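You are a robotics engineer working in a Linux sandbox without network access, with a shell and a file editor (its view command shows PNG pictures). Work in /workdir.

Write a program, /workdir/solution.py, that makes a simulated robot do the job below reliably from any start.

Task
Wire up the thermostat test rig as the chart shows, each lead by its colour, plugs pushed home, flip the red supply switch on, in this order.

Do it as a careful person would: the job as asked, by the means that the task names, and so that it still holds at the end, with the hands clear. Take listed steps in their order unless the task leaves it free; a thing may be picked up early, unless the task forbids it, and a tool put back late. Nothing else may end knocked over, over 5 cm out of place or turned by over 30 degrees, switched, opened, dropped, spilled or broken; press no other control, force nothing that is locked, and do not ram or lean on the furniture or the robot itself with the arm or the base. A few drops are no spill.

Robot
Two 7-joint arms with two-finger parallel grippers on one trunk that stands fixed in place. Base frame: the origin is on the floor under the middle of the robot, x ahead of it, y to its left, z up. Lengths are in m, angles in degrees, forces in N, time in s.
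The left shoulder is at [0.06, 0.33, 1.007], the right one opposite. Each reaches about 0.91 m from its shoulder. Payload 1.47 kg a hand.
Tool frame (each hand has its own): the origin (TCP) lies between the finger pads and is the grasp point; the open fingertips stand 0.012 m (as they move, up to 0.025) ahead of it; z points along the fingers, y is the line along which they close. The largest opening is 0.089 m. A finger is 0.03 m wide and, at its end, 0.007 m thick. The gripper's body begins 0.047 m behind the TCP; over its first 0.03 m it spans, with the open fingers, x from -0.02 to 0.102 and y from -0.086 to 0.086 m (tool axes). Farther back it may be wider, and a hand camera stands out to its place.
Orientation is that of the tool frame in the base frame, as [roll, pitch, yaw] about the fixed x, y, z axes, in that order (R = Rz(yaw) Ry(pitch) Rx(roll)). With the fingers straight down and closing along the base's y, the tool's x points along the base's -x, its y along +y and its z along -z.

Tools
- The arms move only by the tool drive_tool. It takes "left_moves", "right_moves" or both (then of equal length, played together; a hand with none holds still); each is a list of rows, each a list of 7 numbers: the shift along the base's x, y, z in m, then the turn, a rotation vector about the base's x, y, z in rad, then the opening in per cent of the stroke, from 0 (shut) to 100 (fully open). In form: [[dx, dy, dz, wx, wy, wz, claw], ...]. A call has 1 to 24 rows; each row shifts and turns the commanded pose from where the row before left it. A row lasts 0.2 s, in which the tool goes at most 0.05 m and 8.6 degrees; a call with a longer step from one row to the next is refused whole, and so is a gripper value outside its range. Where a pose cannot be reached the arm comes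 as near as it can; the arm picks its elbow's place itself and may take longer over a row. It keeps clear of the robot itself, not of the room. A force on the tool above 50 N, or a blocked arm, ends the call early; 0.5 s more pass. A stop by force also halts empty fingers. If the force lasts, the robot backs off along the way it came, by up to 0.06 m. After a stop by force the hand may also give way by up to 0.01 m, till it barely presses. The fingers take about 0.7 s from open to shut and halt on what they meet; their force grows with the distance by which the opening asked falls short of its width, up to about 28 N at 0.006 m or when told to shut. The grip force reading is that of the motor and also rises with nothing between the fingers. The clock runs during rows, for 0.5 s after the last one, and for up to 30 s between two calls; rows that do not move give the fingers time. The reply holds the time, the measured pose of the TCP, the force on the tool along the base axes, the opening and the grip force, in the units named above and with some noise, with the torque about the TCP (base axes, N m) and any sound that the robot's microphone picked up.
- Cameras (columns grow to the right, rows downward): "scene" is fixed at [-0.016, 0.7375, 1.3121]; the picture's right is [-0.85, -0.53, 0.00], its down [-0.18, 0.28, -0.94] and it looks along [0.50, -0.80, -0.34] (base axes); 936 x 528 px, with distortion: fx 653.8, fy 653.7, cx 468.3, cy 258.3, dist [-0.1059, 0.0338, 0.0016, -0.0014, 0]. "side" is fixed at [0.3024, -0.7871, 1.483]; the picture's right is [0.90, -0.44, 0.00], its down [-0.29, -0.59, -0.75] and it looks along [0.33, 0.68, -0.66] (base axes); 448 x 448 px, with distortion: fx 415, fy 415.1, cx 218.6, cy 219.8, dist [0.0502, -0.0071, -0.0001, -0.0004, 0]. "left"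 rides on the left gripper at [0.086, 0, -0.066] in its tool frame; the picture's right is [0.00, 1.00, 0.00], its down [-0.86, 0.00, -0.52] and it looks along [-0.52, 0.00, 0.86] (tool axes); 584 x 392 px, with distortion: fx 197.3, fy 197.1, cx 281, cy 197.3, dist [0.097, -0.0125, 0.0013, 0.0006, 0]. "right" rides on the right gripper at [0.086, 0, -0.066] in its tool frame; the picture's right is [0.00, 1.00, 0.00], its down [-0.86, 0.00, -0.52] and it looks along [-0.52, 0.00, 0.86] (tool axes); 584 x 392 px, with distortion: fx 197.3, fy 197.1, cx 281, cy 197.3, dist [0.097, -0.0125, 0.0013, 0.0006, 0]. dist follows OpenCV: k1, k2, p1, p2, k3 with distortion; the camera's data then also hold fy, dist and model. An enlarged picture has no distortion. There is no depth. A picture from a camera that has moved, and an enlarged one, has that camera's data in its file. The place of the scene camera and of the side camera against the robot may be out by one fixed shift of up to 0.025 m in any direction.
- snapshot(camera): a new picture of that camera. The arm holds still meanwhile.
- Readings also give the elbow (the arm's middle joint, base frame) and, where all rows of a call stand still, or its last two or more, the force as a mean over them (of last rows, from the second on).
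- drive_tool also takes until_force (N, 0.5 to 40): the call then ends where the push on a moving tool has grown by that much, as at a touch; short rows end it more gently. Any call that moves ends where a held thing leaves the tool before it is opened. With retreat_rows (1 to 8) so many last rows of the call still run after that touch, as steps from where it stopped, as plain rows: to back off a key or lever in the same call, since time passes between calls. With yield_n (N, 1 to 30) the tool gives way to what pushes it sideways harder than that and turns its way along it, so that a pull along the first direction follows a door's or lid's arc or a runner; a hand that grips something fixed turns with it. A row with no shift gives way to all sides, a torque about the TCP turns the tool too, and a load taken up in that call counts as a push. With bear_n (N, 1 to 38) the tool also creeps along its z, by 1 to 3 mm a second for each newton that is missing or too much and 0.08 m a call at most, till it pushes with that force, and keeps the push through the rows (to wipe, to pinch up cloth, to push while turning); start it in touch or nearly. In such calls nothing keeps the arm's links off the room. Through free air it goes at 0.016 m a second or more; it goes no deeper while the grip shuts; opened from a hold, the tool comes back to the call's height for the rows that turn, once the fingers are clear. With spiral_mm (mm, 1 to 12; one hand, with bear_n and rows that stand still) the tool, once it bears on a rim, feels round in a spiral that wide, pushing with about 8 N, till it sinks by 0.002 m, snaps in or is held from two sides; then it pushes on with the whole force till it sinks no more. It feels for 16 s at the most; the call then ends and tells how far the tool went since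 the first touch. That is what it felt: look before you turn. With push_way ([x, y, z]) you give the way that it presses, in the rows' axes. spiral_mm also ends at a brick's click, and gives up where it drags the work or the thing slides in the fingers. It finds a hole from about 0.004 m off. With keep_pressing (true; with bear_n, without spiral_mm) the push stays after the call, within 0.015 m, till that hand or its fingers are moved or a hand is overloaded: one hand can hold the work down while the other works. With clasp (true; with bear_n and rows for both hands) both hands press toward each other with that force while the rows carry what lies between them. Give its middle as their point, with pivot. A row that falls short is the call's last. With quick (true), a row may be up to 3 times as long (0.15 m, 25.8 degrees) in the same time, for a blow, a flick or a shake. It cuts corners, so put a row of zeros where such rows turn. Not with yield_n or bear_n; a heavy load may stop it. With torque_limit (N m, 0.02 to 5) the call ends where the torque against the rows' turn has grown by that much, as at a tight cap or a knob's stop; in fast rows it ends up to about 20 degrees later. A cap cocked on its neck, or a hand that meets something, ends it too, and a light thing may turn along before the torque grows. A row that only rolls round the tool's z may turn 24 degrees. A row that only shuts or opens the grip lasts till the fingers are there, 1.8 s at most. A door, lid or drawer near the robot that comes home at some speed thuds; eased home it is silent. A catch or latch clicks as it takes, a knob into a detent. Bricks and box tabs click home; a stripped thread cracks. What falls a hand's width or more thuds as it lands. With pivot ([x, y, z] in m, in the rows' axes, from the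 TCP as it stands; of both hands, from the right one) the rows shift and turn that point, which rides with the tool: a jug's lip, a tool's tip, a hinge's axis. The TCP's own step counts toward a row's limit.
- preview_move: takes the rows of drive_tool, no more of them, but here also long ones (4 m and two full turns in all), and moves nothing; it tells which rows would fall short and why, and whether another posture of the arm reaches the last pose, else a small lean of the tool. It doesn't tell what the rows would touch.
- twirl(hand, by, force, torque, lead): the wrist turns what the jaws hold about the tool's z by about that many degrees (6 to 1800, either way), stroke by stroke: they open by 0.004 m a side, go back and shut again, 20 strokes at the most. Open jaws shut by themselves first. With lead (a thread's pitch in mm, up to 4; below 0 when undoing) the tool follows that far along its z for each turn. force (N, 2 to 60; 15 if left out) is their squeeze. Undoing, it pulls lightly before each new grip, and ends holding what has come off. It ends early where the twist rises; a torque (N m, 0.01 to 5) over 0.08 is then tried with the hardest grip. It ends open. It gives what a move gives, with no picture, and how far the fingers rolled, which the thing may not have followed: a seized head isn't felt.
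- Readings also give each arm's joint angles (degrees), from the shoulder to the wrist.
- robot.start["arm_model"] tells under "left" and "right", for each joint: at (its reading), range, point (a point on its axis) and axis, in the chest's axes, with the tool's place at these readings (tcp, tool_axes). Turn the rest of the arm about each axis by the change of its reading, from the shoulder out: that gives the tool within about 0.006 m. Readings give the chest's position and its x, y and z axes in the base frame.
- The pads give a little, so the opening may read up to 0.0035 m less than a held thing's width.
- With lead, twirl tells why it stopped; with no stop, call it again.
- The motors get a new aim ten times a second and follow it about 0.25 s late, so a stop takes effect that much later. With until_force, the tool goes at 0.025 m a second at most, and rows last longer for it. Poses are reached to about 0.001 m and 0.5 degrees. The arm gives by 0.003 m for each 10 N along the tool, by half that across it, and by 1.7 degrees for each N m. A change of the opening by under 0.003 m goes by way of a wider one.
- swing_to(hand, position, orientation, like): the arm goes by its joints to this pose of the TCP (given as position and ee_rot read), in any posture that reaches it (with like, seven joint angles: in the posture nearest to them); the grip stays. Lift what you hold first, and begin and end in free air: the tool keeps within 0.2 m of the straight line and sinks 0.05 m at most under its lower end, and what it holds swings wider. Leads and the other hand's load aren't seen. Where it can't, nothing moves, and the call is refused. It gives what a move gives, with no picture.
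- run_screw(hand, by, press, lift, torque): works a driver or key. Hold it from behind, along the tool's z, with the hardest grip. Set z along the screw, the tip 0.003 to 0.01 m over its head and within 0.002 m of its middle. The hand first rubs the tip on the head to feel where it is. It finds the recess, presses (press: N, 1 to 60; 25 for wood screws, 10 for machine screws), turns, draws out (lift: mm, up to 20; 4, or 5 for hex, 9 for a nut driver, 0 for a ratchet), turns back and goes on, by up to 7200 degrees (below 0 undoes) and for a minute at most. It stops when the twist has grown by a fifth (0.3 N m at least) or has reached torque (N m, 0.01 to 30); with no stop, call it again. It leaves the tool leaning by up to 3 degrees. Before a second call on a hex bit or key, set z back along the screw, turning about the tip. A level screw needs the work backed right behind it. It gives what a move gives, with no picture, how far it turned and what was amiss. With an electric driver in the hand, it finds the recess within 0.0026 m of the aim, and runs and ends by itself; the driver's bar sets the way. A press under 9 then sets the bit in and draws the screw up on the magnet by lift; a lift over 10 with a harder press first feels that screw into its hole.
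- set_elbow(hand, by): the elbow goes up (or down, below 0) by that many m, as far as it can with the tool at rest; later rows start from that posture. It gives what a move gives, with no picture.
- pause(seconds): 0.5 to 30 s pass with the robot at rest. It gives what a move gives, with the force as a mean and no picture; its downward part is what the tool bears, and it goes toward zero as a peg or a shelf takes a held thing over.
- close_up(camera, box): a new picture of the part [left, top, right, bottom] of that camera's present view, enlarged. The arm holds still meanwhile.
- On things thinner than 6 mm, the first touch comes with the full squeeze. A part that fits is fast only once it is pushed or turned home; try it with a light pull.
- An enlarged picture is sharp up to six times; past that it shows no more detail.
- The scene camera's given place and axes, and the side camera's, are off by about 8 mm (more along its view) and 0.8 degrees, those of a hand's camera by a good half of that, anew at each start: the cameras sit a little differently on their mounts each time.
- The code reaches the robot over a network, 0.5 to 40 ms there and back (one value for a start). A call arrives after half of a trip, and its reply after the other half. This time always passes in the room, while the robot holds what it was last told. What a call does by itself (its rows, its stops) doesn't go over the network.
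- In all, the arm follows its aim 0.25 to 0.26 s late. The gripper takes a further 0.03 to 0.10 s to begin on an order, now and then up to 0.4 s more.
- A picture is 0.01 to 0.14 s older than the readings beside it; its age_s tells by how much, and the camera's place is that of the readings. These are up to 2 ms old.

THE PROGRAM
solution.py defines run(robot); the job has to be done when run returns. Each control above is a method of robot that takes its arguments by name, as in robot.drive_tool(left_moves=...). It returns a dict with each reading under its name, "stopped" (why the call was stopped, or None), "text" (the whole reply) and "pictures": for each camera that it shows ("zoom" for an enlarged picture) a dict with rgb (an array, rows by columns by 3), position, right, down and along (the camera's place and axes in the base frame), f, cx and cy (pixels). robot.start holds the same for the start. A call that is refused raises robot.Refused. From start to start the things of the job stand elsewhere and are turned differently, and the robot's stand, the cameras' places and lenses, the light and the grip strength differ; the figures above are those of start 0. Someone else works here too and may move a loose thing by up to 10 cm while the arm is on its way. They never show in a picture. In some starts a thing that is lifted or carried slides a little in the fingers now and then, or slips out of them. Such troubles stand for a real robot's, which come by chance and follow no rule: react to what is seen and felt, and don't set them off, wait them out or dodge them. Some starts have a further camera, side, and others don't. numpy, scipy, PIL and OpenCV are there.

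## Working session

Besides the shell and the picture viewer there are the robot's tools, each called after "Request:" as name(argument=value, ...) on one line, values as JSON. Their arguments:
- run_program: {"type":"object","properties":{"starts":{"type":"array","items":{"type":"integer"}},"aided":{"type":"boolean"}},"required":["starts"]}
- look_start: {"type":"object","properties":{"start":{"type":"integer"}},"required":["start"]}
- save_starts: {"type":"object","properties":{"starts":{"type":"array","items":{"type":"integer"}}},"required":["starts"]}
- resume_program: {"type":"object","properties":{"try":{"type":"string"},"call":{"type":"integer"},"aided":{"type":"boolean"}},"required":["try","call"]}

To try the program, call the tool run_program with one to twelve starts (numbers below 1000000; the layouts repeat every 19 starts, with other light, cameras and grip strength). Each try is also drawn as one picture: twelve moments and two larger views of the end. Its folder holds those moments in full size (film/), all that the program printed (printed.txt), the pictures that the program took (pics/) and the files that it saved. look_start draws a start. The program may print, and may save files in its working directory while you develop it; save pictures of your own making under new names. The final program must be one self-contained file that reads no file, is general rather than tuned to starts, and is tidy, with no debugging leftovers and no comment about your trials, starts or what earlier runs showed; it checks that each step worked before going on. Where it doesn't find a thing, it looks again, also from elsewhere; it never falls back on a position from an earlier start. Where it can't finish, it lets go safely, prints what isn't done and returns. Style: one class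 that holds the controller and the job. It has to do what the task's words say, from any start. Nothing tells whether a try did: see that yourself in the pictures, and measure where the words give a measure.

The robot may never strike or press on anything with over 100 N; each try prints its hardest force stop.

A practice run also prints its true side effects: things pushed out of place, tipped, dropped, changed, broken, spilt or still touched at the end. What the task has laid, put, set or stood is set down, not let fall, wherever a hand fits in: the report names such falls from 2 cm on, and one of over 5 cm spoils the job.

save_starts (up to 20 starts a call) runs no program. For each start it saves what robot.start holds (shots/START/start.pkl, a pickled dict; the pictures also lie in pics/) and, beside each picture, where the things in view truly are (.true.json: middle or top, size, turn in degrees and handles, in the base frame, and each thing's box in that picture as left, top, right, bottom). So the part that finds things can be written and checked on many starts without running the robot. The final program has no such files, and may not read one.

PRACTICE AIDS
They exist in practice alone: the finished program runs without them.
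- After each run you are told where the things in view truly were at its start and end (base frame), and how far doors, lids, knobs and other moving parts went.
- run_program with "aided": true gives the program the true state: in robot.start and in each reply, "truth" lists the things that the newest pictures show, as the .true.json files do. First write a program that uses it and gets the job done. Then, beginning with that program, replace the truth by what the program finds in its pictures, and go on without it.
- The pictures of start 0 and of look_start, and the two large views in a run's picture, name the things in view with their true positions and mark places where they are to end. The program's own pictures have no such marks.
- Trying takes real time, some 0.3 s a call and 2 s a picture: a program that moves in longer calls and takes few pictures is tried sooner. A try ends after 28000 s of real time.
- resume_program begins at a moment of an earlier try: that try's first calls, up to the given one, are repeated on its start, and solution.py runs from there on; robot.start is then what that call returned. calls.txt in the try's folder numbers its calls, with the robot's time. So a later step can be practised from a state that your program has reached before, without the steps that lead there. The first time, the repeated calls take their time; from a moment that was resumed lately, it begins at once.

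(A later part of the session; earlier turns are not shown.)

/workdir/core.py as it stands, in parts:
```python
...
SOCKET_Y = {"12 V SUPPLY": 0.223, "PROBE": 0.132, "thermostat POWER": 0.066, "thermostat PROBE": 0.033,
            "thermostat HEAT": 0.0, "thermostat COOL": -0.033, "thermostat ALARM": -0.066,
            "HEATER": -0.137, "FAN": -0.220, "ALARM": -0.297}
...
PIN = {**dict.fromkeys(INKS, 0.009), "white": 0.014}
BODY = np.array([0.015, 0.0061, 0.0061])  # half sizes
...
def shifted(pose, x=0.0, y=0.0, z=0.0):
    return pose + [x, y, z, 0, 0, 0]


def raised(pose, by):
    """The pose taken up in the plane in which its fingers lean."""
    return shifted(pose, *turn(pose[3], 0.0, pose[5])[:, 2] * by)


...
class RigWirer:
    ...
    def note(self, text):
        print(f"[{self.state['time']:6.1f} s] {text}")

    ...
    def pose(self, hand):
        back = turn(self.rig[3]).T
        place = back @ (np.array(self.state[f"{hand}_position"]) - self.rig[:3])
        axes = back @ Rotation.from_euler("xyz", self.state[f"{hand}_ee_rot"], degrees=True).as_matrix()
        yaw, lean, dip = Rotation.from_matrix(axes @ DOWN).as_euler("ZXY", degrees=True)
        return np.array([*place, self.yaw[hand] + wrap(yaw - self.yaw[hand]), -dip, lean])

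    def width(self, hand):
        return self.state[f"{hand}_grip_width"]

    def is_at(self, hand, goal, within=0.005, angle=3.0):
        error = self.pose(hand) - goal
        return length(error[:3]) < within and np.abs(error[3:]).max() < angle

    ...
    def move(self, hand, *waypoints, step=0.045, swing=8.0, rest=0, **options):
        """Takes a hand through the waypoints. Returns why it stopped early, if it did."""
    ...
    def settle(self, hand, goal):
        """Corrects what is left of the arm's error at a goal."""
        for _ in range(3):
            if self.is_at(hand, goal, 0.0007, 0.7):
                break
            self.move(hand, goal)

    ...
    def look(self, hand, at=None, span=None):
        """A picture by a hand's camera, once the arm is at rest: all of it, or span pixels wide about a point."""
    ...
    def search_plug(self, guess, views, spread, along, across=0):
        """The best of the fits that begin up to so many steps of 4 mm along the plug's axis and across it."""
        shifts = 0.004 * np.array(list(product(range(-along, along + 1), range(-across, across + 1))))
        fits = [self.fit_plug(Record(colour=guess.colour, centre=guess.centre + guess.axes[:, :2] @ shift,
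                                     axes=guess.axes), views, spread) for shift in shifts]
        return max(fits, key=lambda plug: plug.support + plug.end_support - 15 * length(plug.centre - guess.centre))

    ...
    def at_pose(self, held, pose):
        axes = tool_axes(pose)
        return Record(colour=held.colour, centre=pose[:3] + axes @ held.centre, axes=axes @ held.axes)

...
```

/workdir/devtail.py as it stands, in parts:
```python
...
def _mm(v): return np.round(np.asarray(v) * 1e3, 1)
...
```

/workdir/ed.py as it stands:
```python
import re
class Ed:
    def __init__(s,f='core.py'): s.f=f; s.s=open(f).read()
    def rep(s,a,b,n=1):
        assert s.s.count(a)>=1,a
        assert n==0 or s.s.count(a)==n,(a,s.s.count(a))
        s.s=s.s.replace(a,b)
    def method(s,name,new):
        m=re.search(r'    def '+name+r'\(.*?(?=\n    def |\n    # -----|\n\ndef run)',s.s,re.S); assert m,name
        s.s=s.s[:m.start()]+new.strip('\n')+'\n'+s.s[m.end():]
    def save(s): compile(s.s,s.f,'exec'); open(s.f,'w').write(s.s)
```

```bash
cd /workdir; cat > e13.py <<'E'
from ed import Ed
e = Ed()
e.rep('''            if self.is_at(hand, goal, 0.0007, 0.7):
                break
            self.move(hand, goal)
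''', '''            if self.is_at(hand, goal, 0.0007, 0.7) or self.move(hand, goal):
                break
''')
e.rep('''"""Corrects what is left of the arm's error at a goal."""''', '''"""Corrects what is left of the arm's error at a goal, unless something stops the hand."""''')
e.rep('''        self.move(hand, raised(grasp, 0.016))
        self.settle(hand, raised(grasp, 0.016))
        self.move(hand, grasp, step=0.002, until_force=4)
''', '''        above = raised(grasp, 0.016)
        if not self.move(hand, above, step=0.005, until_force=8):
            self.settle(hand, above)
            self.move(hand, grasp, step=0.002, until_force=4)
''')
e.rep('''    def insert(self, hand, held, socket):
''', '''    def has_entered(self, hand, held):
        """Whether half the held plug's pin is in the rig, by the hand's place and, as the plug may slide, by a look."""
        plug, mark = self.at_pose(held, self.pose(hand)), -BODY[0] - PIN[held.colour] / 2
        if plug.centre[0] < mark:
            return False
        plug.centre[0] = mark
        seen = self.search_plug(plug, [self.look(hand, plug.centre, 130)], [0.004, 0.001, 0.001, 4, 4, 0.7], 3)
        return min(seen.support, seen.end_support) > 0.4 and seen.centre[0] > mark

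    def insert(self, hand, held, socket):
''')
e.rep('''            if held is None or not self.is_at(hand, ready):
                return False
''', '''            if held is None or not self.is_at(hand, ready):
                break
''')
e.rep('''            entered = self.at_pose(held, self.pose(hand)).centre[0] + BODY[0] + pin > 0.0035
            if entered and not snapped and self.width(hand) > 0.009:
                snapped = self.push(hand, 0.012, 22)
            if snapped:
                self.home.add(socket)
            if snapped or entered or self.width(hand) < 0.009:
                return True
            self.move(hand, shifted(self.pose(hand), x=-0.012), step=0.006)
        return False
''', '''            if not snapped and self.width(hand) > 0.009:
                if not self.has_entered(hand, held):
                    self.move(hand, shifted(self.pose(hand), x=-0.016), step=0.004)
                    continue
                snapped = self.push(hand, 0.012, 22)
            if snapped:
                self.home.add(socket)
            return True
        return self.width(hand) < 0.009
''')
e.rep('''        plug = self.search_plug(guess, [self.look(hand, guess.centre, 100)], [0.004, 0.001, 0.0002, 10, 0.5, 2], 2)
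        present = plug.support > 0.4 and abs(plug.centre[1] - guess.centre[1]) < 0.003
''', '''        view = self.look(hand, guess.centre, 100)
        plug = self.search_plug(guess, [view], [0.004, 0.001, 0.0002, 10, 0.5, 2], 2)
        # The rig's face mirrors a plug that lies below it, so a weak fit counts only where the mouth is hidden.
        needed, offset = 0.7 if self.find_rings(view, [socket], 0.003) else 0.4, plug.centre - guess.centre
        present = plug.support > needed and max(offset[0], abs(offset[1])) < 0.004
''')
e.save()
E
PYTHONPATH=. python3 e13.py; diff core_v10.py core.py | wc -l
cat > stress.py <<'E'

_rng = np.random.default_rng(1); _missed = set(); _Dev = Dev
class Dev(_Dev):
    def find_rings(self, view, sockets, within):
        r = super().find_rings(view, sockets, within)
        if _sys._getframe(1).f_code.co_name == 'insert' and sockets[0] not in _missed:
            s = sockets[0]; _missed.add(s); a = _rng.uniform(0, 2 * np.pi)
            off = np.array([0, np.cos(a), np.sin(a)]) * (0.003 if 'PROBE' in s else 0.004)
            print('    FORCED MISS', _mm(off)); r = {s: np.array([0, SOCKET_Y[s], 0]) + off}
        return r
    def insert(self, hand, held, socket):
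        self._held = held; return super().insert(hand, held, socket)
    def check_hold(self, hand, held):
        r = super().check_hold(hand, held); self._held = r[1]; return r
    def push(self, hand, distance, force):
        r = super().push(hand, distance, force)
        if force == 15:
            h = Record(**vars(self._held)); h.centre = h.centre + 0.01 * h.axes[:, 0]
            print('    LOOK SAYS', self.has_entered(hand, h), 'snapped', r)
        return r
E
cat core.py devtail.py stress.py > solution.py; grep -h "force stop\|50 N\|blocked" runs/03[0-4]*/printed.txt | cut -c1-200 | head; cat lg.sh
```

```text
58
#!/bin/bash
# condensed log
grep -v '^ *$' runs/$1*/printed.txt | sed 's/array//g; s/ *| *stops so far[^|]*//; s/; the commanded pose now lies on the row.s line, as far along as the tool got//; s/thermostat/th/g' | grep -v 'stops so far' | grep -vE "${2:-mouth|chart}" | cut -c1-${3:-170}
```

Request:
run_program(starts=[303,304])

```text
start 303: the program ran to its end; ended at 828 s after 641 calls; force stops 0; side effects: none; picture: runs/038_start303/film.png
truly, at the start (base frame, m): red lead middle [0.522, -0.07, 0.743]; red plug middle [0.526, 0.15, 0.747], turned 90.0 degrees; red plug middle [0.516, -0.29, 0.746], turned 32.0 degrees; white lead middle [0.401, -0.003, 0.743]; white plug middle [0.406, 0.219, 0.746], turned 102.0 degrees; white plug middle [0.396, -0.226, 0.746], turned 94.0 degrees; orange lead middle [0.516, 0.027, 0.743]; orange plug middle [0.542, 0.246, 0.746], turned 119.0 degrees; orange plug middle [0.489, -0.191, 0.746], turned 74.0 degrees; blue lead middle [0.585, 0.02, 0.743]; blue plug middle [0.593, 0.24, 0.746], turned 113.0 degrees; blue plug middle [0.576, -0.2, 0.746], turned 112.0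 degrees; green lead middle [0.451, -0.031, 0.743]; green plug middle [0.452, 0.189, 0.746], turned 109.0 degrees; green plug middle [0.449, -0.252, 0.746], turned 98.0 degrees; red supply switch middle [0.659, 0.228, 0.825], turned to -12.0 degrees (shut -12.0, open 12.0)
truly, at the end (base frame, m): red lead middle [0.51, 0.165, 0.761]; red plug middle [0.615, 0.228, 0.785], turned -177.0 degrees; red plug middle [0.615, 0.071, 0.786], turned 173.0 degrees; white lead middle [0.501, 0.091, 0.763]; white plug middle [0.617, 0.137, 0.786], turned 158.0 degrees; white plug middle [0.617, 0.038, 0.786], turned -119.0 degrees; orange lead middle [0.534, -0.039, 0.759]; orange plug middle [0.615, 0.005, 0.786], turned 161.0 degrees; orange plug middle [0.615, -0.132, 0.786], turned -90.0 degrees; blue lead middle [0.508, -0.122, 0.762]; blue plug middle [0.615, -0.028, 0.786], turned 26.0 degrees; blue plug middle [0.615, -0.215, 0.785], turned -2.0 degrees; green lead middle [0.512, -0.177, 0.766]; green plug middle [0.615, -0.061, 0.785], turned -163.0 degrees; green plug middle [0.615, -0.292, 0.787], turned 155.0 degrees; red supply switch middle [0.661, 0.228, 0.825], turned to 12.0 degrees (shut -12.0, open 12.0)
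truly, parts that move: red supply switch turns from -12 (shut) to 12 (open) degrees: -12 at the start, -12 to 12 on the way, 12 at the end
                                                                                                                                                                                                                                                                                                                                                                                                                                                                                                                                                                                                                                                                                                                                                                                                                                                                                                                                                                                                                                                                                                                                                                                                                                                                                                                                                                                                                                                                                                                                                                                                                                                                                                                                                                                                                                                                                                                                                                                                                                                                                                                                                                                                                                                                                                                                                    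                                                                                                                                                                      
RESULT home 10 switch True tries [1, 2, 1, 1, 2, 1, 1, 2, 1, 1] pics 123

start 304: the program ran to its end; ended at 1044 s after 771 calls; force stops 0; side effects: none; picture: runs/038_start304/film.png
truly, at the start (base frame, m): red lead middle [0.625, -0.165, 0.743]; red plug middle [0.634, 0.055, 0.746], turned 93.0 degrees; red plug middle [0.616, -0.386, 0.746], turned 111.0 degrees; white lead middle [0.491, -0.255, 0.743]; white plug middle [0.489, -0.033, 0.746], turned 104.0 degrees; white plug middle [0.491, -0.477, 0.746], turned 96.0 degrees; orange lead middle [0.585, -0.162, 0.743]; orange plug middle [0.596, 0.058, 0.746], turned 123.0 degrees; orange plug middle [0.573, -0.382, 0.746], turned 107.0 degrees; blue lead middle [0.676, -0.241, 0.743]; blue plug middle [0.67, -0.021, 0.746], turned 117.0 degrees; blue plug middle [0.682, -0.461, 0.746], turned 116.0 degrees; green lead middle [0.643, -0.237, 0.743]; green plug middle [0.641, -0.017, 0.746], turned 110.0 degrees; green plug middle [0.644, -0.457, 0.746], turned 99.0 degrees; red supply switch middle [0.759, 0.028, 0.825], turned to -12.0 degrees (shut -12.0, open 12.0)
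truly, at the end (base frame, m): red lead middle [0.609, -0.037, 0.761]; red plug middle [0.715, 0.028, 0.786], turned 178.0 degrees; red plug middle [0.715, -0.129, 0.786], turned 148.0 degrees; white lead middle [0.602, -0.109, 0.762]; white plug middle [0.718, -0.063, 0.786], turned -117.0 degrees; white plug middle [0.717, -0.162, 0.786], turned 36.0 degrees; orange lead middle [0.603, -0.264, 0.763]; orange plug middle [0.715, -0.195, 0.786], turned 161.0 degrees; orange plug middle [0.715, -0.332, 0.785], turned 13.0 degrees; blue lead middle [0.609, -0.314, 0.762]; blue plug middle [0.715, -0.228, 0.786], turned 117.0 degrees; blue plug middle [0.715, -0.415, 0.786], turned 73.0 degrees; green lead middle [0.613, -0.369, 0.764]; green plug middle [0.715, -0.261, 0.786], turned 162.0 degrees; green plug middle [0.715, -0.492, 0.786], turned 141.0 degrees; red supply switch middle [0.761, 0.028, 0.825], turned to 12.0 degrees (shut -12.0, open 12.0)
truly, parts that move: red supply switch turns from -12 (shut) to 12 (open) degrees: -12 at the start, -12 to 12 on the way, 12 at the end
                                                                                                                                                                                                                                                                                                                                                                                                                                                                                                                                                                                                                                                                                                                                                                                                                                                                                                                                                                                                                                                                                                                                                                                                                                                                                                                                         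                                                                                                                                                                                                                                                                                                                                                                                                                                                                                                                                                                                                                                                                                                                                                                                                                                                                                                                                                                                                                                                                                                                                                                                 
RESULT home 10 switch True tries [1, 1, 1, 1, 9, 1, 1, 2, 1, 1] pics 143
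```

```bash
cd /workdir; for s in 303 304; do grep -E "FORCED|push |has_entered|LOOK|slid|laying|no plug|pressing" runs/038_start$s/printed.txt | sed 's/ F \[.*//; s/ shift.*rise/ rise/; s/^ *//; s/v[0-9]*_has_entered/E/' | tr '\n' ';' | sed 's/FORCED MISS/\nMISS/g; s/  */ /g' | cut -c1-330; done
```

```text
MISS [ 0. -4. -0.3];>> 103.7 push stopped in row 12 (left hand): FORCE; the commanded pose now lies on the row's line, as far along as the tool got;push False went [ 3.6 -2.7 -1.8];E green at [-21.6 -72.4 -3.6] rise 1.7 sup 0.99 1.00;LOOK SAYS False snapped False;>> 118.9 push heard: snap | stopped in row 17 (left hand): FORCE; 
MISS [ 0. 3.8 -1.2];>> 200.1 push stopped in row 11 (right hand): FORCE; the commanded pose now lies on the row's line, as far along as the tool got;push False went [ 4.9 -0.2 -2.4];E blue at [-20.9 -29. -2.8] rise 1.1 sup 0.99 1.00;LOOK SAYS False snapped False;>> 211.9 push heard: snap;push True went [15.8 -0.3 -2.1];E blue at
MISS [0. 2.5 3.1];>> 307.4 push heard: snap | stopped in row 18 (left hand): FORCE; the commanded pose now lies on the row's line, as far along as the tool got;push True went [13.6 -3. -2.3];E orange at [-13.9 0.1 0.1] rise -1.8 sup 0.97 1.00;LOOK SAYS True snapped True;
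MISS [ 0. 3.8 -1.3];>> 355.2 push stopped in row 11 (right hand): FORCE; the commanded pose now lies on the row's line, as far along as the tool got;push False went [ 4.1 -0.7 -0.3];E orange at [ -18.9 -134.6 -2.1] rise -5.0 sup 0.99 0.94;LOOK SAYS True snapped False;>> 370.6 push heard: snap | stopped in row 19 (right hand): FO
MISS [ 0. -1.5 3.7];>> 410.1 push stopped in row 10 (right hand): FORCE; the commanded pose now lies on the row's line, as far along as the tool got;push False went [ 3.9 0.2 -1.2];E blue at [ -20.8 -222. 2. ] rise 2.5 sup 0.99 1.00;LOOK SAYS False snapped False;>> 424.4 push heard: snap | stopped in row 18 (right hand): FORCE; 
MISS [ 0. -3.5 1.9];>> 466.8 push heard: snap | stopped in row 18 (right hand): FORCE; the commanded pose now lies on the row's line, as far along as the tool got;push True went [13.5 3. -2.5];E green at [ -11.7 -297. -1.6] rise -1.3 sup 0.96 1.00;LOOK SAYS True snapped True;
MISS [ 0. 1.9 -3.5];>> 515.1 push stopped in row 11 (left hand): FORCE; the commanded pose now lies on the row's line, as far along as the tool got;push False went [ 4.9 -2.1 2.2];E red at [-20.9 223.2 -2.1] rise 0.9 sup 0.97 1.00;LOOK SAYS False snapped False;>> 525.6 push heard: snap | stopped in row 18 (left hand): FORCE; the
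MISS [ 0. -3.4 2.2];>> 626.1 push heard: snap;push True went [13.9 2.4 -3.1];E red at [-12.7 66. -1.1] rise -1.2 sup 0.94 1.00;LOOK SAYS True snapped True;
MISS [ 0. -2.9 -0.9];>> 680.1 push stopped in row 10 (left hand): FORCE; the commanded pose now lies on the row's line, as far along as the tool got;push False went [ 2.9 -0.3 -1.8];E white at [-25.1 127.5 -3.3] rise 2.9 sup 1.00 1.00;LOOK SAYS False snapped False;>> 691.3 push stopped in row 17 (left hand): FORCE; the commanded
MISS [0. 3. 0.5];>> 750.3 push stopped in row 13 (right hand): FORCE; the commanded pose now lies on the row's line, as far along as the tool got;push False went [ 6. -0.3 -0.6];E white at [-25.7 35.8 0.2] rise 2.4 sup 1.00 1.00;LOOK SAYS False snapped False;>> 762.6 push heard: snap | stopped in row 23 (right hand): FORCE; the 

MISS [ 0. -4. -0.3];>> 110.7 push heard: snap | stopped in row 18 (right hand): FORCE; the commanded pose now lies on the row's line, as far along as the tool got;push True went [14.5 2.9 -1.3];E green at [-12.6 -66.4 -1.9] rise 1.0 sup 0.93 1.00;LOOK SAYS True snapped True;
MISS [ 0. 3.8 -1.2];>> 172.8 push stopped in row 9 (right hand): FORCE; the commanded pose now lies on the row's line, as far along as the tool got;push False went [ 3.9 0.3 -0.7];E blue at [-21.9 -28.9 -2.8] rise 0.5 sup 0.97 1.00;LOOK SAYS False snapped False;>> 185.2 push heard: snap | stopped in row 17 (right hand): FORCE; t
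MISS [0. 2.5 3.1];>> 371.0 push heard: snap | stopped in row 18 (right hand): FORCE; the commanded pose now lies on the row's line, as far along as the tool got;push True went [14.2 -2.1 -2.2];E orange at [-13.4 -0.3 -0.9] rise -0.8 sup 0.94 1.00;LOOK SAYS True snapped True;
MISS [ 0. 3.8 -1.3];>> 416.8 push stopped in row 8 (right hand): FORCE; the commanded pose now lies on the row's line, as far along as the tool got;push False went [ 3. -0.7 -0.1];E orange at [ -22.6 -133.9 -1.8] rise 1.0 sup 0.99 1.00;LOOK SAYS False snapped False;>> 428.0 push heard: snap | stopped in row 18 (right hand): FORC
MISS [ 0. -1.5 3.7];>> 630.4 push heard: snap | stopped in row 16 (right hand): FORCE; the commanded pose now lies on the row's line, as far along as the tool got;push True went [11.6 1.2 -3.1];E green at [ -13.6 -297.3 -1.1] rise -2.0 sup 0.96 1.00;LOOK SAYS True snapped True;
MISS [ 0. -3.5 1.9];>> 678.6 push stopped in row 10 (left hand): FORCE; the commanded pose now lies on the row's line, as far along as the tool got;push False went [ 4.2 -0.3 0.2];E red at [-20.7 219. 0.8] rise 1.7 sup 1.00 1.00;LOOK SAYS False snapped False;>> 690.5 push heard: snap | stopped in row 17 (left hand): FORCE; the c
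MISS [ 0. 1.9 -3.5];>> 785.9 push stopped in row 9 (right hand): FORCE; the commanded pose now lies on the row's line, as far along as the tool got;push False went [ 2.6 1.2 -2. ];E red at [-21.4 69.1 -6.1] rise -0.8 sup 0.97 1.00;LOOK SAYS False snapped False;>> 797.1 push heard: snap | stopped in row 15 (right hand): FORCE; th
MISS [ 0. -2.5 1.6];>> 846.9 push heard: snap | stopped in row 21 (left hand): FORCE; the commanded pose now lies on the row's line, as far along as the tool got;push True went [19.1 1.3 -1.8];E white at [-13.7 131.9 -0.3] rise 0.4 sup 1.00 1.00;LOOK SAYS True snapped True;
MISS [ 0. -2.9 -0.9];>> 902.8 push stopped in row 10 (right hand): FORCE; the commanded pose now lies on the row's line, as far along as the tool got;push False went [ 5.3 -0.2 -0.2];E white at [-26.7 30.3 -1.7] rise 2.5 sup 0.97 1.00;LOOK SAYS False snapped False;>> 916.7 push heard: snap | stopped in row 21 (right hand): FORCE
MISS [0. 3.9 0.7];>> 967.0 push stopped in row 9 (right hand): FORCE; the commanded pose now lies on the row's line, as far along as the tool got;push False went [ 1.9 -0.8 0. ];E blue at [ -19.6 -215.7 -0.6] rise -8.5 sup 0.96 1.00;LOOK SAYS False snapped False;>> 979.5 push heard: snap | stopped in row 17 (right hand): FORCE; 
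```

```bash
cd /workdir; ./lg.sh 038_start304 'mouth|chart|FORCED|push |has_entered|LOOK|check_hold|seating|survey|plan to|grips' 190 | awk '/taking the blue plug for FAN/{f=1} f' | head -90
```

```text
[ 237.2 s] taking the blue plug for FAN with the right hand
     v038_examine blue at [ -25.9 -337.6  -40.2] shift [-0.6 -0.5 -0.2] turn [-3.8 -1.2 -2.1] rise -1.8 sup 0.80 1.00
     v038_examine blue at [ -25.9 -337.6  -40.2] shift [-0.6 -0.5 -0.2] turn [-3.7 -1.4 -2.1] rise -1.7 sup 0.80 1.00
    closed True width 0.0002 off [-0.8 -1.2  3.8] [ 0.1 -0.1  0. ] F [-2.1, 1.0, 7.0] grip 20.3
[ 252.0 s] the fingers shut on 0.2 mm, which is not a plug alone
      >> 260.4 travel left hand out of reach, approached as far as the arm can: row 11 (row 11: the arm is stretched; short by 0.044 m and 6.0 degrees)
    end for FAN snare 0.0 [] plug (([ -14. , -335.4]), 1.35, 1.0)
    draws 17 0.08 [(([ -39.3, -285.8]), 123, ([-201.9, -250.5]), -16, 1.0), (([ -34.2, -294.5]), 119, ([-201.9, -250.5]), -14, 1.1)]
[ 266.1 s] drawing the blue lead into the open with the right hand
    cable shift [-3.3 -1. ]
      >> 280.0 close_on stopped in row 9 (right hand): FORCE
[ 280.0 s] something lies under the fingers
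    closed False width 0.0144 off [ 0.4 -0.5  5.8] [-0.1  0.2  0.1] F [0.2, 0.9, 1.3] grip 0.2
      >> 287.5 travel left hand out of reach, approached as far as the arm can: row 10 (row 10: the arm is stretched; short by 0.006 m and 1.0 degrees)
    end for FAN snare 0.0 [] plug (([ -14.3, -335.8]), 1.34, 1.0)
[ 292.9 s] sliding the blue plug away from the rig with the right hand
     v045_examine blue at [ -14.8 -335.9  -40.2] shift [-0.2 -0.5 -0.2] turn [-1.4 -0.5 -1.1] rise -2.1 sup 1.00 1.00
      >> 307.1 sweep stopped in row 9 (right hand): FORCE
      >> 322.0 travel left hand out of reach, approached as far as the arm can: row 11 (row 11: the arm is stretched; short by 0.041 m and 6.0 degrees)
    end for th HEAT snare 0.0 [] plug (([-133.6,  252.7]), 1.38, 1.0)
[ 328.0 s] taking the orange plug for th HEAT with the right hand
     v049_examine orange at [-133.1  253.3  -39.9] shift [ 0.7 -0.5  0.3] turn [ 1.6 -0.1  2.2] rise -1.8 sup 0.99 0.98
    closed True width 0.0126 off [-0.8 -0.6 -0.2] [-0.1  0.   0. ] F [-0.4, 0.5, 0.0] grip 25.1
[ 377.2 s] the orange plug is home in th HEAT
    end for HEATER snare 0.0 [] plug (([-152.5, -267.8]), 1.37, 1.0)
[ 387.0 s] taking the orange plug for HEATER with the right hand
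     v056_examine orange at [-153.5 -269.   -40.1] shift [ 0.4 -1.5 -0.1] turn [-2.3  1.3  0.1] rise -2.4 sup 1.00 1.00
    closed True width 0.0124 off [-1.  -0.8 -0.5] [-0.2 -0.   0. ] F [-1.7, -0.7, 2.3] grip 24.4
[ 434.3 s] the orange plug is home in HEATER
    end for FAN snare 0.0 [] plug (([ -48.1, -339. ]), 1.39, 1.0)
[ 438.7 s] taking the blue plug for FAN with the right hand
     v065_examine blue at [ -49.  -340.5  -41. ] shift [ 0.8 -1.6 -0.8] turn [ 0.1 -0.2 -1. ] rise -1.7 sup 0.99 1.00
      >> 452.6 close_on stopped in row 7 (right hand): FORCE
[ 452.6 s] something lies under the fingers
    closed False width 0.0183 off [-1.3 -0.1  7.4] [-0.4  0.  -0.1] F [0.1, 0.5, 0.3] grip 0.0
    end for FAN snare 0.0 [] plug (([ -48.3, -339.1]), 1.4, 1.0)
    draws 17 0.04 [(([ -94.1, -262. ]), 123, ([-201.9, -250.5]), -15, 7.7), (([ -88.8, -270.5]), 125, ([-201.9, -250.5]), -19, 8.0)]
[ 458.9 s] drawing the blue lead into the open with the right hand
    cable shift [-1.3 -0.8]
    closed True width 0.0063 off [ 0.4 -1.3  1. ] [-0.  0.  0.] F [0.7, -0.9, -0.6] grip 25.2
    lower from [-202.4 -251.3   17.8] w 0.0063 F [0.7, -0.8, -0.6]
      >> 490.8 lower stopped in row 12 (right hand): FORCE
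    shed [-72.  16.  36.]
    end for FAN snare 0.0 [] plug (([-169.4, -332.9]), 1.4, 1.0)
    draws 23 0.04 [(([-202.2, -246.2]), 107, ([-111.2, -191. ]), -48, 8.6), (([-198.7, -255.7]), 112, ([-111.2, -191. ]), -51, 8.6)]
[ 503.5 s] drawing the blue lead into the open with the right hand
    cable shift [-1.  -0.3]
      >> 517.5 close_on stopped in row 9 (right hand): FORCE
    closed True width 0.0067 off [-0.2 -1.1 -0. ] [ 0.1 -0.4  0.1] F [-0.8, 0.2, 0.5] grip 24.5
    lower from [-109.8 -191.2   21.5] w 0.0067 F [0.9, 0.5, -0.4]
    shed [-120.   35.  -18.]
    end for FAN snare 0.0 [] plug (([-155.9, -295.4]), 1.32, 0.45)
    draws 15 0.04 [(([-133. , -247.9]), 71, ([-201.9, -210.9]), 16, 10.4), (([-130. , -238.2]), 77, ([-220., -191.]), 10, 11.1)]
[ 551.8 s] drawing the blue lead into the open with the right hand
    cable shift [-2.4  0.8]
      >> 565.1 close_on stopped in row 8 (right hand): FORCE
    closed True width 0.0028 off [ 0.2 -0.3  3.9] [ 0.   0.1 -0.3] F [0.2, 0.3, 0.0] grip 24.8
    lower from [-202.1 -210.    21. ] w 0.0028 F [0.3, 0.0, 0.6]
      >> 576.1 lower stopped in row 11 (right hand): FORCE
    shed [-93.  16.  36.]
    end for ALARM snare 0.0 [] plug (([-165.4, -286.8]), 1.38, 0.99)
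[ 592.0 s] taking the green plug for ALARM with the right hand
     v082_examine green at [-166.9 -287.1  -39.9] shift [ 0.8 -1.3  0.3] turn [-0.4 -2.4 -4.1] rise -0.3 sup 0.96 0.91
    closed True width 0.0123 off [ 0.4 -0.4  0.4] [ 0.2  0.1 -0.1] F [1.1, 0.0, -0.6] grip 24.9
[ 636.6 s] the green plug is home in ALARM
      >> 643.0 travel left hand out of reach, approached as far as the arm can: row 10 (row 10: the arm is stretched; short by 0.003 m and 0.0 degrees)
    end for 12 V SUPPLY snare 0.0 [] plug (([-95.8, 244.8]), 1.37, 0.99)
[ 644.2 s] taking the red plug for 12 V SUPPLY with the left hand
     v089_examine red at [-95.3 245.4 -40. ] shift [ 0.6 -0.4  0.2] turn [ 0.3 -0.8  3.9] rise -2.0 sup 1.00 1.00
    closed True width 0.0123 off [ 0.1 -0.6 -0.3] [ 0.1  0.  -0.1] F [-0.1, 0.0, 3.0] grip 24.9
[ 696.5 s] the red plug is home in 12 V SUPPLY
    end for th POWER snare 0.13 [] plug (([-144.3, -138.5]), 1.13, 0.88)
    draws 14 0.04 [(([-144.1,   68.3]), 100, ([-183.8,  265. ]), -59, 1.0), (([-143.3,   38.7]), 78, ([-220. ,  245.2]), -29, 1.0)]
[ 707.7 s] drawing the red lead into the open with the left hand
    cable shift [-0.5 -0.1]
    closed True width 0.0038 off [1.6 0.5 0.3] [-0.  -0.1 -0.4] F [0.6, -1.2, -0.3] grip 25.0
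    lower from [-185.5  264.8   19.3] w 0.0038 F [-0.1, 0.7, -0.3]
    shed [ 41. -19. -35.]
    end for th POWER snare 0.0 [] plug (([-177.7,   10.2]), 1.32, 1.0)
[ 751.8 s] taking the red plug for th POWER with the right hand
     v102_examine red at [-178.4   10.1  -40.4] shift [-0.3 -0.7 -0.3] turn [ 0.3 -0.7 -1.6] rise 1.0 sup 0.95 0.93
    closed True width 0.0125 off [-1.3 -1.  -0.3] [ 0.2 -0.4  0.2] F [0.4, -0.4, 0.2] grip 24.8
[ 803.5 s] the red plug is home in th POWER
      >> 810.0 travel left hand out of reach, approached as far as the arm can: row 10 (row 10: the arm is stretched; short by 0.008 m and 1.0 degrees)
    end for PROBE snare 0.0 [] plug (([-239.8,  160. ]), 1.4, 0.89)
[ 811.2 s] taking the white plug for PROBE with the left hand
     v111_examine white at [-240.4  160.5  -39.3] shift [0.4 0.6 0.7] turn [ 5.6 -0.2  2. ] rise -0.0 sup 0.97 0.95
    closed True width 0.0126 off [-0.1 -1.  -0. ] [0.1 0.2 0. ] F [0.9, -0.1, -0.1] grip 24.6
[ 853.0 s] the white plug is home in PROBE
    end for th PROBE snare 0.0 [] plug (([-232.2, -202.5]), 1.32, 0.86)
```

```bash
cd /workdir; grep -h ">>" runs/0*/printed.txt | grep -v "FORCE\|out of reach\|heard\|as much as" | sed 's/^ *>> [0-9.]* //; s/[0-9.]\+/N/g' | cut -c1-230 | sort | uniq -c | sort -rn | head -14; awk '$2>200 && $2<515 {printf "%s:%s%s ", $1, $2, ($4=="drive_tool"?"":substr($4,1,2))}' runs/035_start304/calls.txt
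```

```text
     91 settle stops so far: N, the hardest at N N
     53 set_gap stops so far: N, the hardest at N N
     49 seating stops so far: N, the hardest at N N
     48 travel stops so far: N, the hardest at N N
     40 close_on stops so far: N, the hardest at N N
     38 survey stops so far: N, the hardest at N N
     34 park stops so far: N, the hardest at N N
     27 let_go stops so far: N, the hardest at N N
     26 draw_out stops so far: N, the hardest at N N
     24 approach stops so far: N, the hardest at N N
     17 lead_along stops so far: N, the hardest at N N
     17 insert stops so far: N, the hardest at N N
     15 carry stops so far: N, the hardest at N N
     12 examine stops so far: N, the hardest at N N
154:201.4sw 155:201.4pr 156:202.8 157:204.1pa 158:204.1cl 159:205.4 160:206.6pa 161:206.6cl 162:207.4 163:208.2 164:209.0 165:209.7 166:211.9 167:213.4 168:214.9 169:216.0 170:217.2 171:218.3sw 172:221.2 173:222.4pa 174:222.4cl 175:222.5cl 176:226.8sw 177:226.8pr 178:228.2 179:229.4pa 180:229.4cl 181:231.7 182:232.9pa 183:232.9cl 184:235.3 185:236.6 186:237.3 187:240.4 188:245.4 189:246.5 190:247.4 191:249.5 192:251.7sw 193:254.8 194:256.0pa 195:256.0cl 196:256.0cl 197:257.7pr 198:257.7pr 199:257.7pr 200:261.1sw 201:261.1pr 202:266.4 203:268.3 204:269.5pa 205:269.5cl 206:271.0 207:272.2pa 208:272.2cl 209:273.2 210:274.7 211:275.4 212:276.1 213:278.2 214:279.7 215:285.1 216:290.4 217:294.1 218:295.0 219:295.7 220:296.5 221:297.7pa 222:297.7cl 223:298.7 224:299.4 225:300.1 226:303.8 227:305.1 228:306.4 229:307.5 230:308.7pa 231:308.7cl 232:309.9 233:317.2sw 234:318.4pa 235:318.4cl 236:318.4cl 237:319.9pr 238:322.8 239:324.0pa 240:324.0cl 241:326.1 242:327.3pa 243:327.4cl 244:328.2 245:328.9 246:331.2 247:332.5 248:337.8 249:342.4 250:343.3 251:344.0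 252:345.2pa 253:345.2cl 254:346.2 255:347.0 256:350.6 257:352.0 258:353.3 259:354.2 260:355.4pa 261:355.4cl 262:356.8 263:358.2sw 264:359.4pa 265:359.4cl 266:359.4cl 267:361.0pr 268:363.7 269:364.9pa 270:364.9cl 271:366.2 272:367.4pa 273:367.4cl 274:369.3 275:370.0 276:370.8 277:371.5 278:373.7 279:374.6 280:376.5 281:378.1sw 282:379.3pa 283:379.3cl 284:379.4cl 285:381.4sw 286:382.6 287:383.9pa 288:383.9cl 289:385.6pr 290:388.2 291:389.4pa 292:389.4cl 293:390.5 294:391.2 295:391.9 296:392.6 297:394.8 298:400.7 299:406.0 300:408.1 301:409.8 302:413.1 303:414.4 304:415.7 305:415.7pr 306:419.9 307:421.7 308:423.5sw 309:424.7pa 310:424.7cl 311:424.8cl 312:426.3pr 313:428.9 314:430.2pa 315:430.2cl 316:431.1 317:431.8 318:432.5 319:433.3 320:435.7 321:441.6 322:442.9 323:444.3 324:445.7 325:446.9 326:448.5sw 327:449.7pa 328:449.8cl 329:449.8cl 330:451.1pr 331:453.9 332:455.1pa 333:455.1cl 334:456.4 335:457.6pa 336:457.6cl 337:458.4 338:459.2 339:461.4 340:462.4 341:463.7 342:465.5sw 343:466.7pa 344:466.7cl 345:466.7cl 346:470.6sw 347:470.6pr 348:470.7pr 349:470.7pr 350:473.6 351:474.8pa 352:474.8cl 353:475.7 354:476.4 355:477.1 356:477.9 357:480.0 358:481.3 359:482.6 360:484.0 361:484.7 362:485.8 363:488.0sw 364:489.2pa 365:489.3cl 366:489.3cl 367:490.6sw 368:492.4 369:493.6pa 370:493.7cl 371:495.0pr 372:497.6 373:498.8pa 374:498.8cl 375:500.9 376:502.1pa 377:502.1cl 378:503.7 379:504.4 380:505.1 381:505.8 382:507.8 383:508.9 384:510.8 385:512.9sw 386:514.1pa 387:514.1cl 388:514.1cl 
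```

```bash
cd /workdir; for f in runs/0*/printed.txt; do grep -m1 -H "stops so far" $f; done | sed 's/runs\///; s/\/printed.txt: *>>//' | cut -c1-300; python3 - <<'E'
import glob,os
print([os.path.basename(f)[:3] for f in sorted(glob.glob('/workdir/runs/035_start304/pics/*.png'))][34:82])
E
```

```text
010_start5 938.6 set_gap stops so far: 1, the hardest at 50 N | stopped in row 2 (right hand): the force on the tool passed its limit at 50 N (the readings are from after the stop)
015_start37 500.7 set_gap stops so far: 1, the hardest at 50 N | stopped in row 3 (right hand): the force on the tool passed its limit at 50 N (the readings are from after the stop)
025_start85 487.6 lower stops so far: 1, the hardest at 50 N | stopped in row 10 (right hand): the force on the tool passed its limit at 50 N (the readings are from after the stop)
['192', '207', '208', '214', '217', '232', '233', '243', '246', '261', '271', '276', '277', '281', '284', '295', '303', '308', '309', '313', '316', '327', '328', '332', '336', '356', '357', '361', '375', '376', '380', '383', '391', '392', '400', '413', '414', '418', '423', '426', '436', '437', '441', '459', '460', '465', '468', '481']
```

```bash
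cd /workdir; cat > e14.py <<'E'
from ed import Ed
e = Ed()
e.rep('''"""Whether half the held plug's pin is in the rig, by the hand's place and, as the plug may slide, by a look."""''',
      '''"""Whether most of the held plug's pin is in, by the hand's place and, as the plug may slide, by a look."""''')
e.rep('-BODY[0] - PIN[held.colour] / 2', '-BODY[0] - 0.4 * PIN[held.colour]')
e.rep('''        self.swaying = control in ("drive_tool", "swing_to")
''', '''        self.swaying = control in ("drive_tool", "swing_to")
        if "passed its limit" in reply["text"]:
            self.note("a hand met something and was stopped by its force limit")
''')
e.save()
E
PYTHONPATH=. python3 e14.py; cp core.py core_v11.py; cp core.py solution.py; python3 -c "import solution"; awk 'length>125' core.py | wc -l; diff core_v10.py core.py; md5sum solution.py
```

```text
0
224a225,226
>         if "passed its limit" in reply["text"]:
>             self.note("a hand met something and was stopped by its force limit")
276c278
<         """Corrects what is left of the arm's error at a goal."""
---
>         """Corrects what is left of the arm's error at a goal, unless something stops the hand."""
278c280
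<             if self.is_at(hand, goal, 0.0007, 0.7):
---
>             if self.is_at(hand, goal, 0.0007, 0.7) or self.move(hand, goal):
280d281
<             self.move(hand, goal)
967,969c968,971
<         self.move(hand, raised(grasp, 0.016))
<         self.settle(hand, raised(grasp, 0.016))
<         self.move(hand, grasp, step=0.002, until_force=4)
---
>         above = raised(grasp, 0.016)
>         if not self.move(hand, above, step=0.005, until_force=8):
>             self.settle(hand, above)
>             self.move(hand, grasp, step=0.002, until_force=4)
1281a1284,1292
>     def has_entered(self, hand, held):
>         """Whether most of the held plug's pin is in, by the hand's place and, as the plug may slide, by a look."""
>         plug, mark = self.at_pose(held, self.pose(hand)), -BODY[0] - 0.4 * PIN[held.colour]
>         if plug.centre[0] < mark:
>             return False
>         plug.centre[0] = mark
>         seen = self.search_plug(plug, [self.look(hand, plug.centre, 130)], [0.004, 0.001, 0.001, 4, 4, 0.7], 3)
>         return min(seen.support, seen.end_support) > 0.4 and seen.centre[0] > mark
> 
1291c1302
<                 return False
---
>                 break
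1300,1301c1311,1314
<             entered = self.at_pose(held, self.pose(hand)).centre[0] + BODY[0] + pin > 0.0035
<             if entered and not snapped and self.width(hand) > 0.009:
---
>             if not snapped and self.width(hand) > 0.009:
>                 if not self.has_entered(hand, held):
>                     self.move(hand, shifted(self.pose(hand), x=-0.016), step=0.004)
>                     continue
1305,1308c1318,1319
<             if snapped or entered or self.width(hand) < 0.009:
<                 return True
<             self.move(hand, shifted(self.pose(hand), x=-0.012), step=0.006)
<         return False
---
>             return True
>         return self.width(hand) < 0.009
1327,1328c1338,1342
<         plug = self.search_plug(guess, [self.look(hand, guess.centre, 100)], [0.004, 0.001, 0.0002, 10, 0.5, 2], 2)
<         present = plug.support > 0.4 and abs(plug.centre[1] - guess.centre[1]) < 0.003
---
>         view = self.look(hand, guess.centre, 100)
>         plug = self.search_plug(guess, [view], [0.004, 0.001, 0.0002, 10, 0.5, 2], 2)
>         # The rig's face mirrors a plug that lies below it, so a weak fit counts only where the mouth is hidden.
>         needed, offset = 0.7 if self.find_rings(view, [socket], 0.003) else 0.4, plug.centre - guess.centre
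>         present = plug.support > needed and max(offset[0], abs(offset[1])) < 0.004
ab1285655e98d29ff6462d8d61cf7555  solution.py
```

Request:
run_program(starts=[312,313,314,315,316,317,318,322,323,325,328,340])

```text
start 312: the program ran to its end; ended at 691 s after 505 calls; force stops 0; side effects: none; picture: runs/039_start312/film.png
truly, at the start (base frame, m): red lead middle [0.555, -0.224, 0.743]; red plug middle [0.573, -0.004, 0.746], turned 103.0 degrees; red plug middle [0.535, -0.443, 0.746], turned 107.0 degrees; white lead middle [0.452, -0.208, 0.743]; white plug middle [0.454, 0.014, 0.746], turned 103.0 degrees; white plug middle [0.448, -0.431, 0.746], turned 95.0 degrees; orange lead middle [0.598, -0.12, 0.743]; orange plug middle [0.596, 0.1, 0.746], turned 126.0 degrees; orange plug middle [0.599, -0.34, 0.746], turned 111.0 degrees; blue lead middle [0.625, -0.219, 0.743]; blue plug middle [0.614, 0.001, 0.746], turned 118.0 degrees; blue plug middle [0.635, -0.439, 0.746], turned 117.0 degrees; green lead middle [0.542, -0.135, 0.743]; green plug middle [0.527, 0.084, 0.746], turned 99.0 degrees; green plug middle [0.556, -0.355, 0.747], turned 93.0 degrees; red supply switch middle [0.709, 0.078, 0.825], turned to -12.0 degrees (shut -12.0, open 12.0)
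truly, at the end (base frame, m): red lead middle [0.555, 0.002, 0.762]; red plug middle [0.665, 0.078, 0.786], turned 102.0 degrees; red plug middle [0.665, -0.079, 0.786], turned 7.0 degrees; white lead middle [0.552, -0.059, 0.763]; white plug middle [0.667, -0.013, 0.786], turned 114.0 degrees; white plug middle [0.667, -0.112, 0.786], turned 68.0 degrees; orange lead middle [0.554, -0.207, 0.761]; orange plug middle [0.665, -0.145, 0.786], turned -152.0 degrees; orange plug middle [0.665, -0.282, 0.785], turned 12.0 degrees; blue lead middle [0.558, -0.269, 0.762]; blue plug middle [0.665, -0.178, 0.786], turned 159.0 degrees; blue plug middle [0.665, -0.365, 0.785], turned -12.0 degrees; green lead middle [0.563, -0.329, 0.765]; green plug middle [0.665, -0.211, 0.785], turned -169.0 degrees; green plug middle [0.665, -0.442, 0.786], turned -76.0 degrees; red supply switch middle [0.711, 0.078, 0.825], turned to 12.0 degrees (shut -12.0, open 12.0)
truly, parts that move: red supply switch turns from -12 (shut) to 12 (open) degrees: -12 at the start, -12 to 12 on the way, 12 at the end
[  59.8 s] chart: red joins 12 V SUPPLY and thermostat POWER
[  59.8 s] chart: white joins PROBE and thermostat PROBE
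[  59.8 s] chart: orange joins thermostat HEAT and HEATER
[  59.8 s] chart: blue joins thermostat COOL and FAN
[  59.8 s] chart: green joins thermostat ALARM and ALARM
[  70.8 s] taking the green plug for thermostat ALARM with the right hand
[ 118.7 s] the green plug is home in thermostat ALARM
[ 134.6 s] taking the blue plug for thermostat COOL with the right hand
[ 178.2 s] the blue plug is home in thermostat COOL
[ 189.7 s] taking the orange plug for thermostat HEAT with the left hand
[ 233.9 s] the orange plug is home in thermostat HEAT
[ 240.4 s] taking the orange plug for HEATER with the right hand
[ 279.2 s] the orange plug is home in HEATER
[ 284.0 s] taking the blue plug for FAN with the right hand
[ 299.7 s] laying the blue plug down for a new grip
[ 323.3 s] taking the blue plug for FAN with the right hand
[ 354.9 s] the blue plug is home in FAN
[ 360.9 s] taking the green plug for ALARM with the right hand
[ 397.9 s] the green plug is home in ALARM
[ 405.1 s] taking the red plug for 12 V SUPPLY with the left hand
[ 443.1 s] the red plug is home in 12 V SUPPLY
[ 452.9 s] drawing the red lead into the open with the left hand
[ 497.2 s] taking the red plug for thermostat POWER with the right hand
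[ 536.4 s] the red plug is home in thermostat POWER
[ 543.0 s] taking the white plug for PROBE with the left hand
[ 582.0 s] the white plug is home in PROBE
[ 588.5 s] taking the white plug for thermostat PROBE with the right hand
[ 634.5 s] the white plug is home in thermostat PROBE
[ 688.4 s] the supply is switched on

start 313: the program ran to its end; ended at 683 s after 498 calls; force stops 0; side effects: none; picture: runs/039_start313/film.png
truly, at the start (base frame, m): red lead middle [0.524, -0.051, 0.743]; red plug middle [0.515, 0.169, 0.747], turned 93.0 degrees; red plug middle [0.532, -0.271, 0.746], turned 162.0 degrees; white lead middle [0.425, 0.037, 0.743]; white plug middle [0.446, 0.258, 0.746], turned 97.0 degrees; white plug middle [0.402, -0.185, 0.746], turned 90.0 degrees; orange lead middle [0.506, 0.027, 0.743]; orange plug middle [0.529, 0.246, 0.746], turned -161.0 degrees; orange plug middle [0.473, -0.191, 0.746], turned 76.0 degrees; blue lead middle [0.565, -0.044, 0.743]; blue plug middle [0.548, 0.175, 0.746], turned 120.0 degrees; blue plug middle [0.582, -0.264, 0.746], turned 118.0 degrees; green lead middle [0.475, -0.037, 0.743]; green plug middle [0.473, 0.183, 0.746], turned 130.0 degrees; green plug middle [0.494, -0.257, 0.746], turned 84.0 degrees; red supply switch middle [0.659, 0.228, 0.825], turned to -12.0 degrees (shut -12.0, open 12.0)
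truly, at the end (base frame, m): red lead middle [0.504, 0.151, 0.762]; red plug middle [0.615, 0.228, 0.786], turned 173.0 degrees; red plug middle [0.615, 0.071, 0.785], turned 0.0 degrees; white lead middle [0.503, 0.078, 0.762]; white plug middle [0.617, 0.137, 0.786], turned -94.0 degrees; white plug middle [0.617, 0.038, 0.786], turned -54.0 degrees; orange lead middle [0.509, -0.04, 0.762]; orange plug middle [0.615, 0.006, 0.786], turned -116.0 degrees; orange plug middle [0.615, -0.131, 0.786], turned -27.0 degrees; blue lead middle [0.51, -0.125, 0.762]; blue plug middle [0.615, -0.028, 0.786], turned -155.0 degrees; blue plug middle [0.615, -0.215, 0.786], turned 6.0 degrees; green lead middle [0.513, -0.176, 0.765]; green plug middle [0.615, -0.061, 0.786], turned -161.0 degrees; green plug middle [0.615, -0.292, 0.786], turned -118.0 degrees; red supply switch middle [0.661, 0.228, 0.825], turned to 12.0 degrees (shut -12.0, open 12.0)
truly, parts that move: red supply switch turns from -12 (shut) to 12 (open) degrees: -12 at the start, -12 to 12 on the way, 12 at the end
[  58.2 s] chart: red joins 12 V SUPPLY and thermostat POWER
[  58.2 s] chart: white joins PROBE and thermostat PROBE
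[  58.2 s] chart: orange joins thermostat HEAT and HEATER
[  58.2 s] chart: blue joins thermostat COOL and FAN
[  58.2 s] chart: green joins thermostat ALARM and ALARM
[  65.8 s] taking the green plug for thermostat ALARM with the left hand
[ 111.1 s] the green plug is home in thermostat ALARM
[ 115.1 s] taking the blue plug for thermostat COOL with the left hand
[ 158.9 s] the blue plug is home in thermostat COOL
[ 166.5 s] taking the blue plug for FAN with the right hand
[ 180.2 s] laying the blue plug down for a new grip
[ 204.5 s] taking the orange plug for thermostat HEAT with the left hand
[ 250.7 s] the orange plug is home in thermostat HEAT
[ 257.4 s] taking the orange plug for HEATER with the right hand
[ 304.6 s] the orange plug is home in HEATER
[ 309.1 s] taking the blue plug for FAN with the right hand
[ 339.9 s] the blue plug is home in FAN
[ 344.1 s] taking the green plug for ALARM with the right hand
[ 381.4 s] the green plug is home in ALARM
[ 388.2 s] taking the red plug for 12 V SUPPLY with the left hand
[ 425.8 s] the red plug is home in 12 V SUPPLY
[ 434.9 s] drawing the red lead into the open with the left hand
[ 479.3 s] taking the red plug for thermostat POWER with the right hand
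[ 514.2 s] the red plug is home in thermostat POWER
[ 521.2 s] taking the white plug for PROBE with the left hand
[ 566.5 s] the white plug is home in PROBE
[ 573.1 s] taking the white plug for thermostat PROBE with the right hand
[ 621.8 s] the white plug is home in thermostat PROBE
[ 680.4 s] the supply is switched on

start 314: the program ran to its end; ended at 707 s after 530 calls; force stops 0; side effects: none; picture: runs/039_start314/film.png
truly, at the start (base frame, m): red lead middle [0.518, -0.123, 0.743]; red plug middle [0.516, 0.097, 0.746], turned 95.0 degrees; red plug middle [0.518, -0.344, 0.746], turned 114.0 degrees; white lead middle [0.392, -0.034, 0.743]; white plug middle [0.395, 0.188, 0.746], turned 103.0 degrees; white plug middle [0.387, -0.257, 0.746], turned 95.0 degrees; orange lead middle [0.483, -0.102, 0.744]; orange plug middle [0.461, 0.116, 0.747], turned 103.0 degrees; orange plug middle [0.484, -0.322, 0.746], turned 154.0 degrees; blue lead middle [0.571, -0.088, 0.743]; blue plug middle [0.568, 0.132, 0.746], turned 116.0 degrees; blue plug middle [0.572, -0.309, 0.746], turned 114.0 degrees; green lead middle [0.474, -0.009, 0.743]; green plug middle [0.49, 0.21, 0.746], turned 94.0 degrees; green plug middle [0.456, -0.228, 0.746], turned 90.0 degrees; red supply switch middle [0.659, 0.178, 0.825], turned to -12.0 degrees (shut -12.0, open 12.0)
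truly, at the end (base frame, m): red lead middle [0.51, 0.114, 0.761]; red plug middle [0.615, 0.178, 0.786], turned -141.0 degrees; red plug middle [0.615, 0.021, 0.786], turned -78.0 degrees; white lead middle [0.501, 0.041, 0.762]; white plug middle [0.617, 0.087, 0.786], turned -147.0 degrees; white plug middle [0.617, -0.012, 0.785], turned 2.0 degrees; orange lead middle [0.504, -0.111, 0.762]; orange plug middle [0.615, -0.045, 0.786], turned -112.0 degrees; orange plug middle [0.615, -0.182, 0.785], turned 1.0 degrees; blue lead middle [0.509, -0.167, 0.761]; blue plug middle [0.615, -0.078, 0.785], turned 146.0 degrees; blue plug middle [0.615, -0.265, 0.786], turned -94.0 degrees; green lead middle [0.513, -0.228, 0.764]; green plug middle [0.615, -0.111, 0.786], turned 121.0 degrees; green plug middle [0.615, -0.342, 0.786], turned -168.0 degrees; red supply switch middle [0.661, 0.178, 0.825], turned to 12.0 degrees (shut -12.0, open 12.0)
truly, parts that move: red supply switch turns from -12 (shut) to 12 (open) degrees: -12 at the start, -12 to 12 on the way, 12 at the end
[  56.7 s] chart: red joins 12 V SUPPLY and thermostat POWER
[  56.7 s] chart: white joins PROBE and thermostat PROBE
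[  56.7 s] chart: orange joins thermostat HEAT and HEATER
[  56.7 s] chart: blue joins thermostat COOL and FAN
[  56.7 s] chart: green joins thermostat ALARM and ALARM
[  63.0 s] taking the green plug for thermostat ALARM with the left hand
[ 110.9 s] the green plug is home in thermostat ALARM
[ 114.6 s] taking the blue plug for thermostat COOL with the left hand
[ 158.8 s] the blue plug is home in thermostat COOL
[ 162.5 s] taking the orange plug for thermostat HEAT with the left hand
[ 200.9 s] the orange plug is home in thermostat HEAT
[ 207.6 s] taking the orange plug for HEATER with the right hand
[ 221.1 s] something lies under the fingers
[ 226.7 s] drawing the orange lead into the open with the right hand
[ 267.9 s] taking the orange plug for HEATER with the right hand
[ 305.5 s] the orange plug is home in HEATER
[ 309.6 s] taking the blue plug for FAN with the right hand
[ 349.8 s] the blue plug is home in FAN
[ 354.5 s] taking the green plug for ALARM with the right hand
[ 391.1 s] the green plug is home in ALARM
[ 399.6 s] taking the red plug for 12 V SUPPLY with the left hand
[ 442.1 s] the red plug is home in 12 V SUPPLY
[ 451.7 s] drawing the red lead into the open with the left hand
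[ 497.8 s] taking the red plug for thermostat POWER with the right hand
[ 540.4 s] the red plug is home in thermostat POWER
[ 547.0 s] taking the white plug for PROBE with the left hand
[ 589.4 s] the white plug is home in PROBE
[ 596.5 s] taking the white plug for thermostat PROBE with the right hand
[ 646.2 s] the white plug is home in thermostat PROBE
[ 703.6 s] the supply is switched on

start 315: the program ran to its end; ended at 775 s after 552 calls; force stops 0; side effects: none; picture: runs/039_start315/film.png
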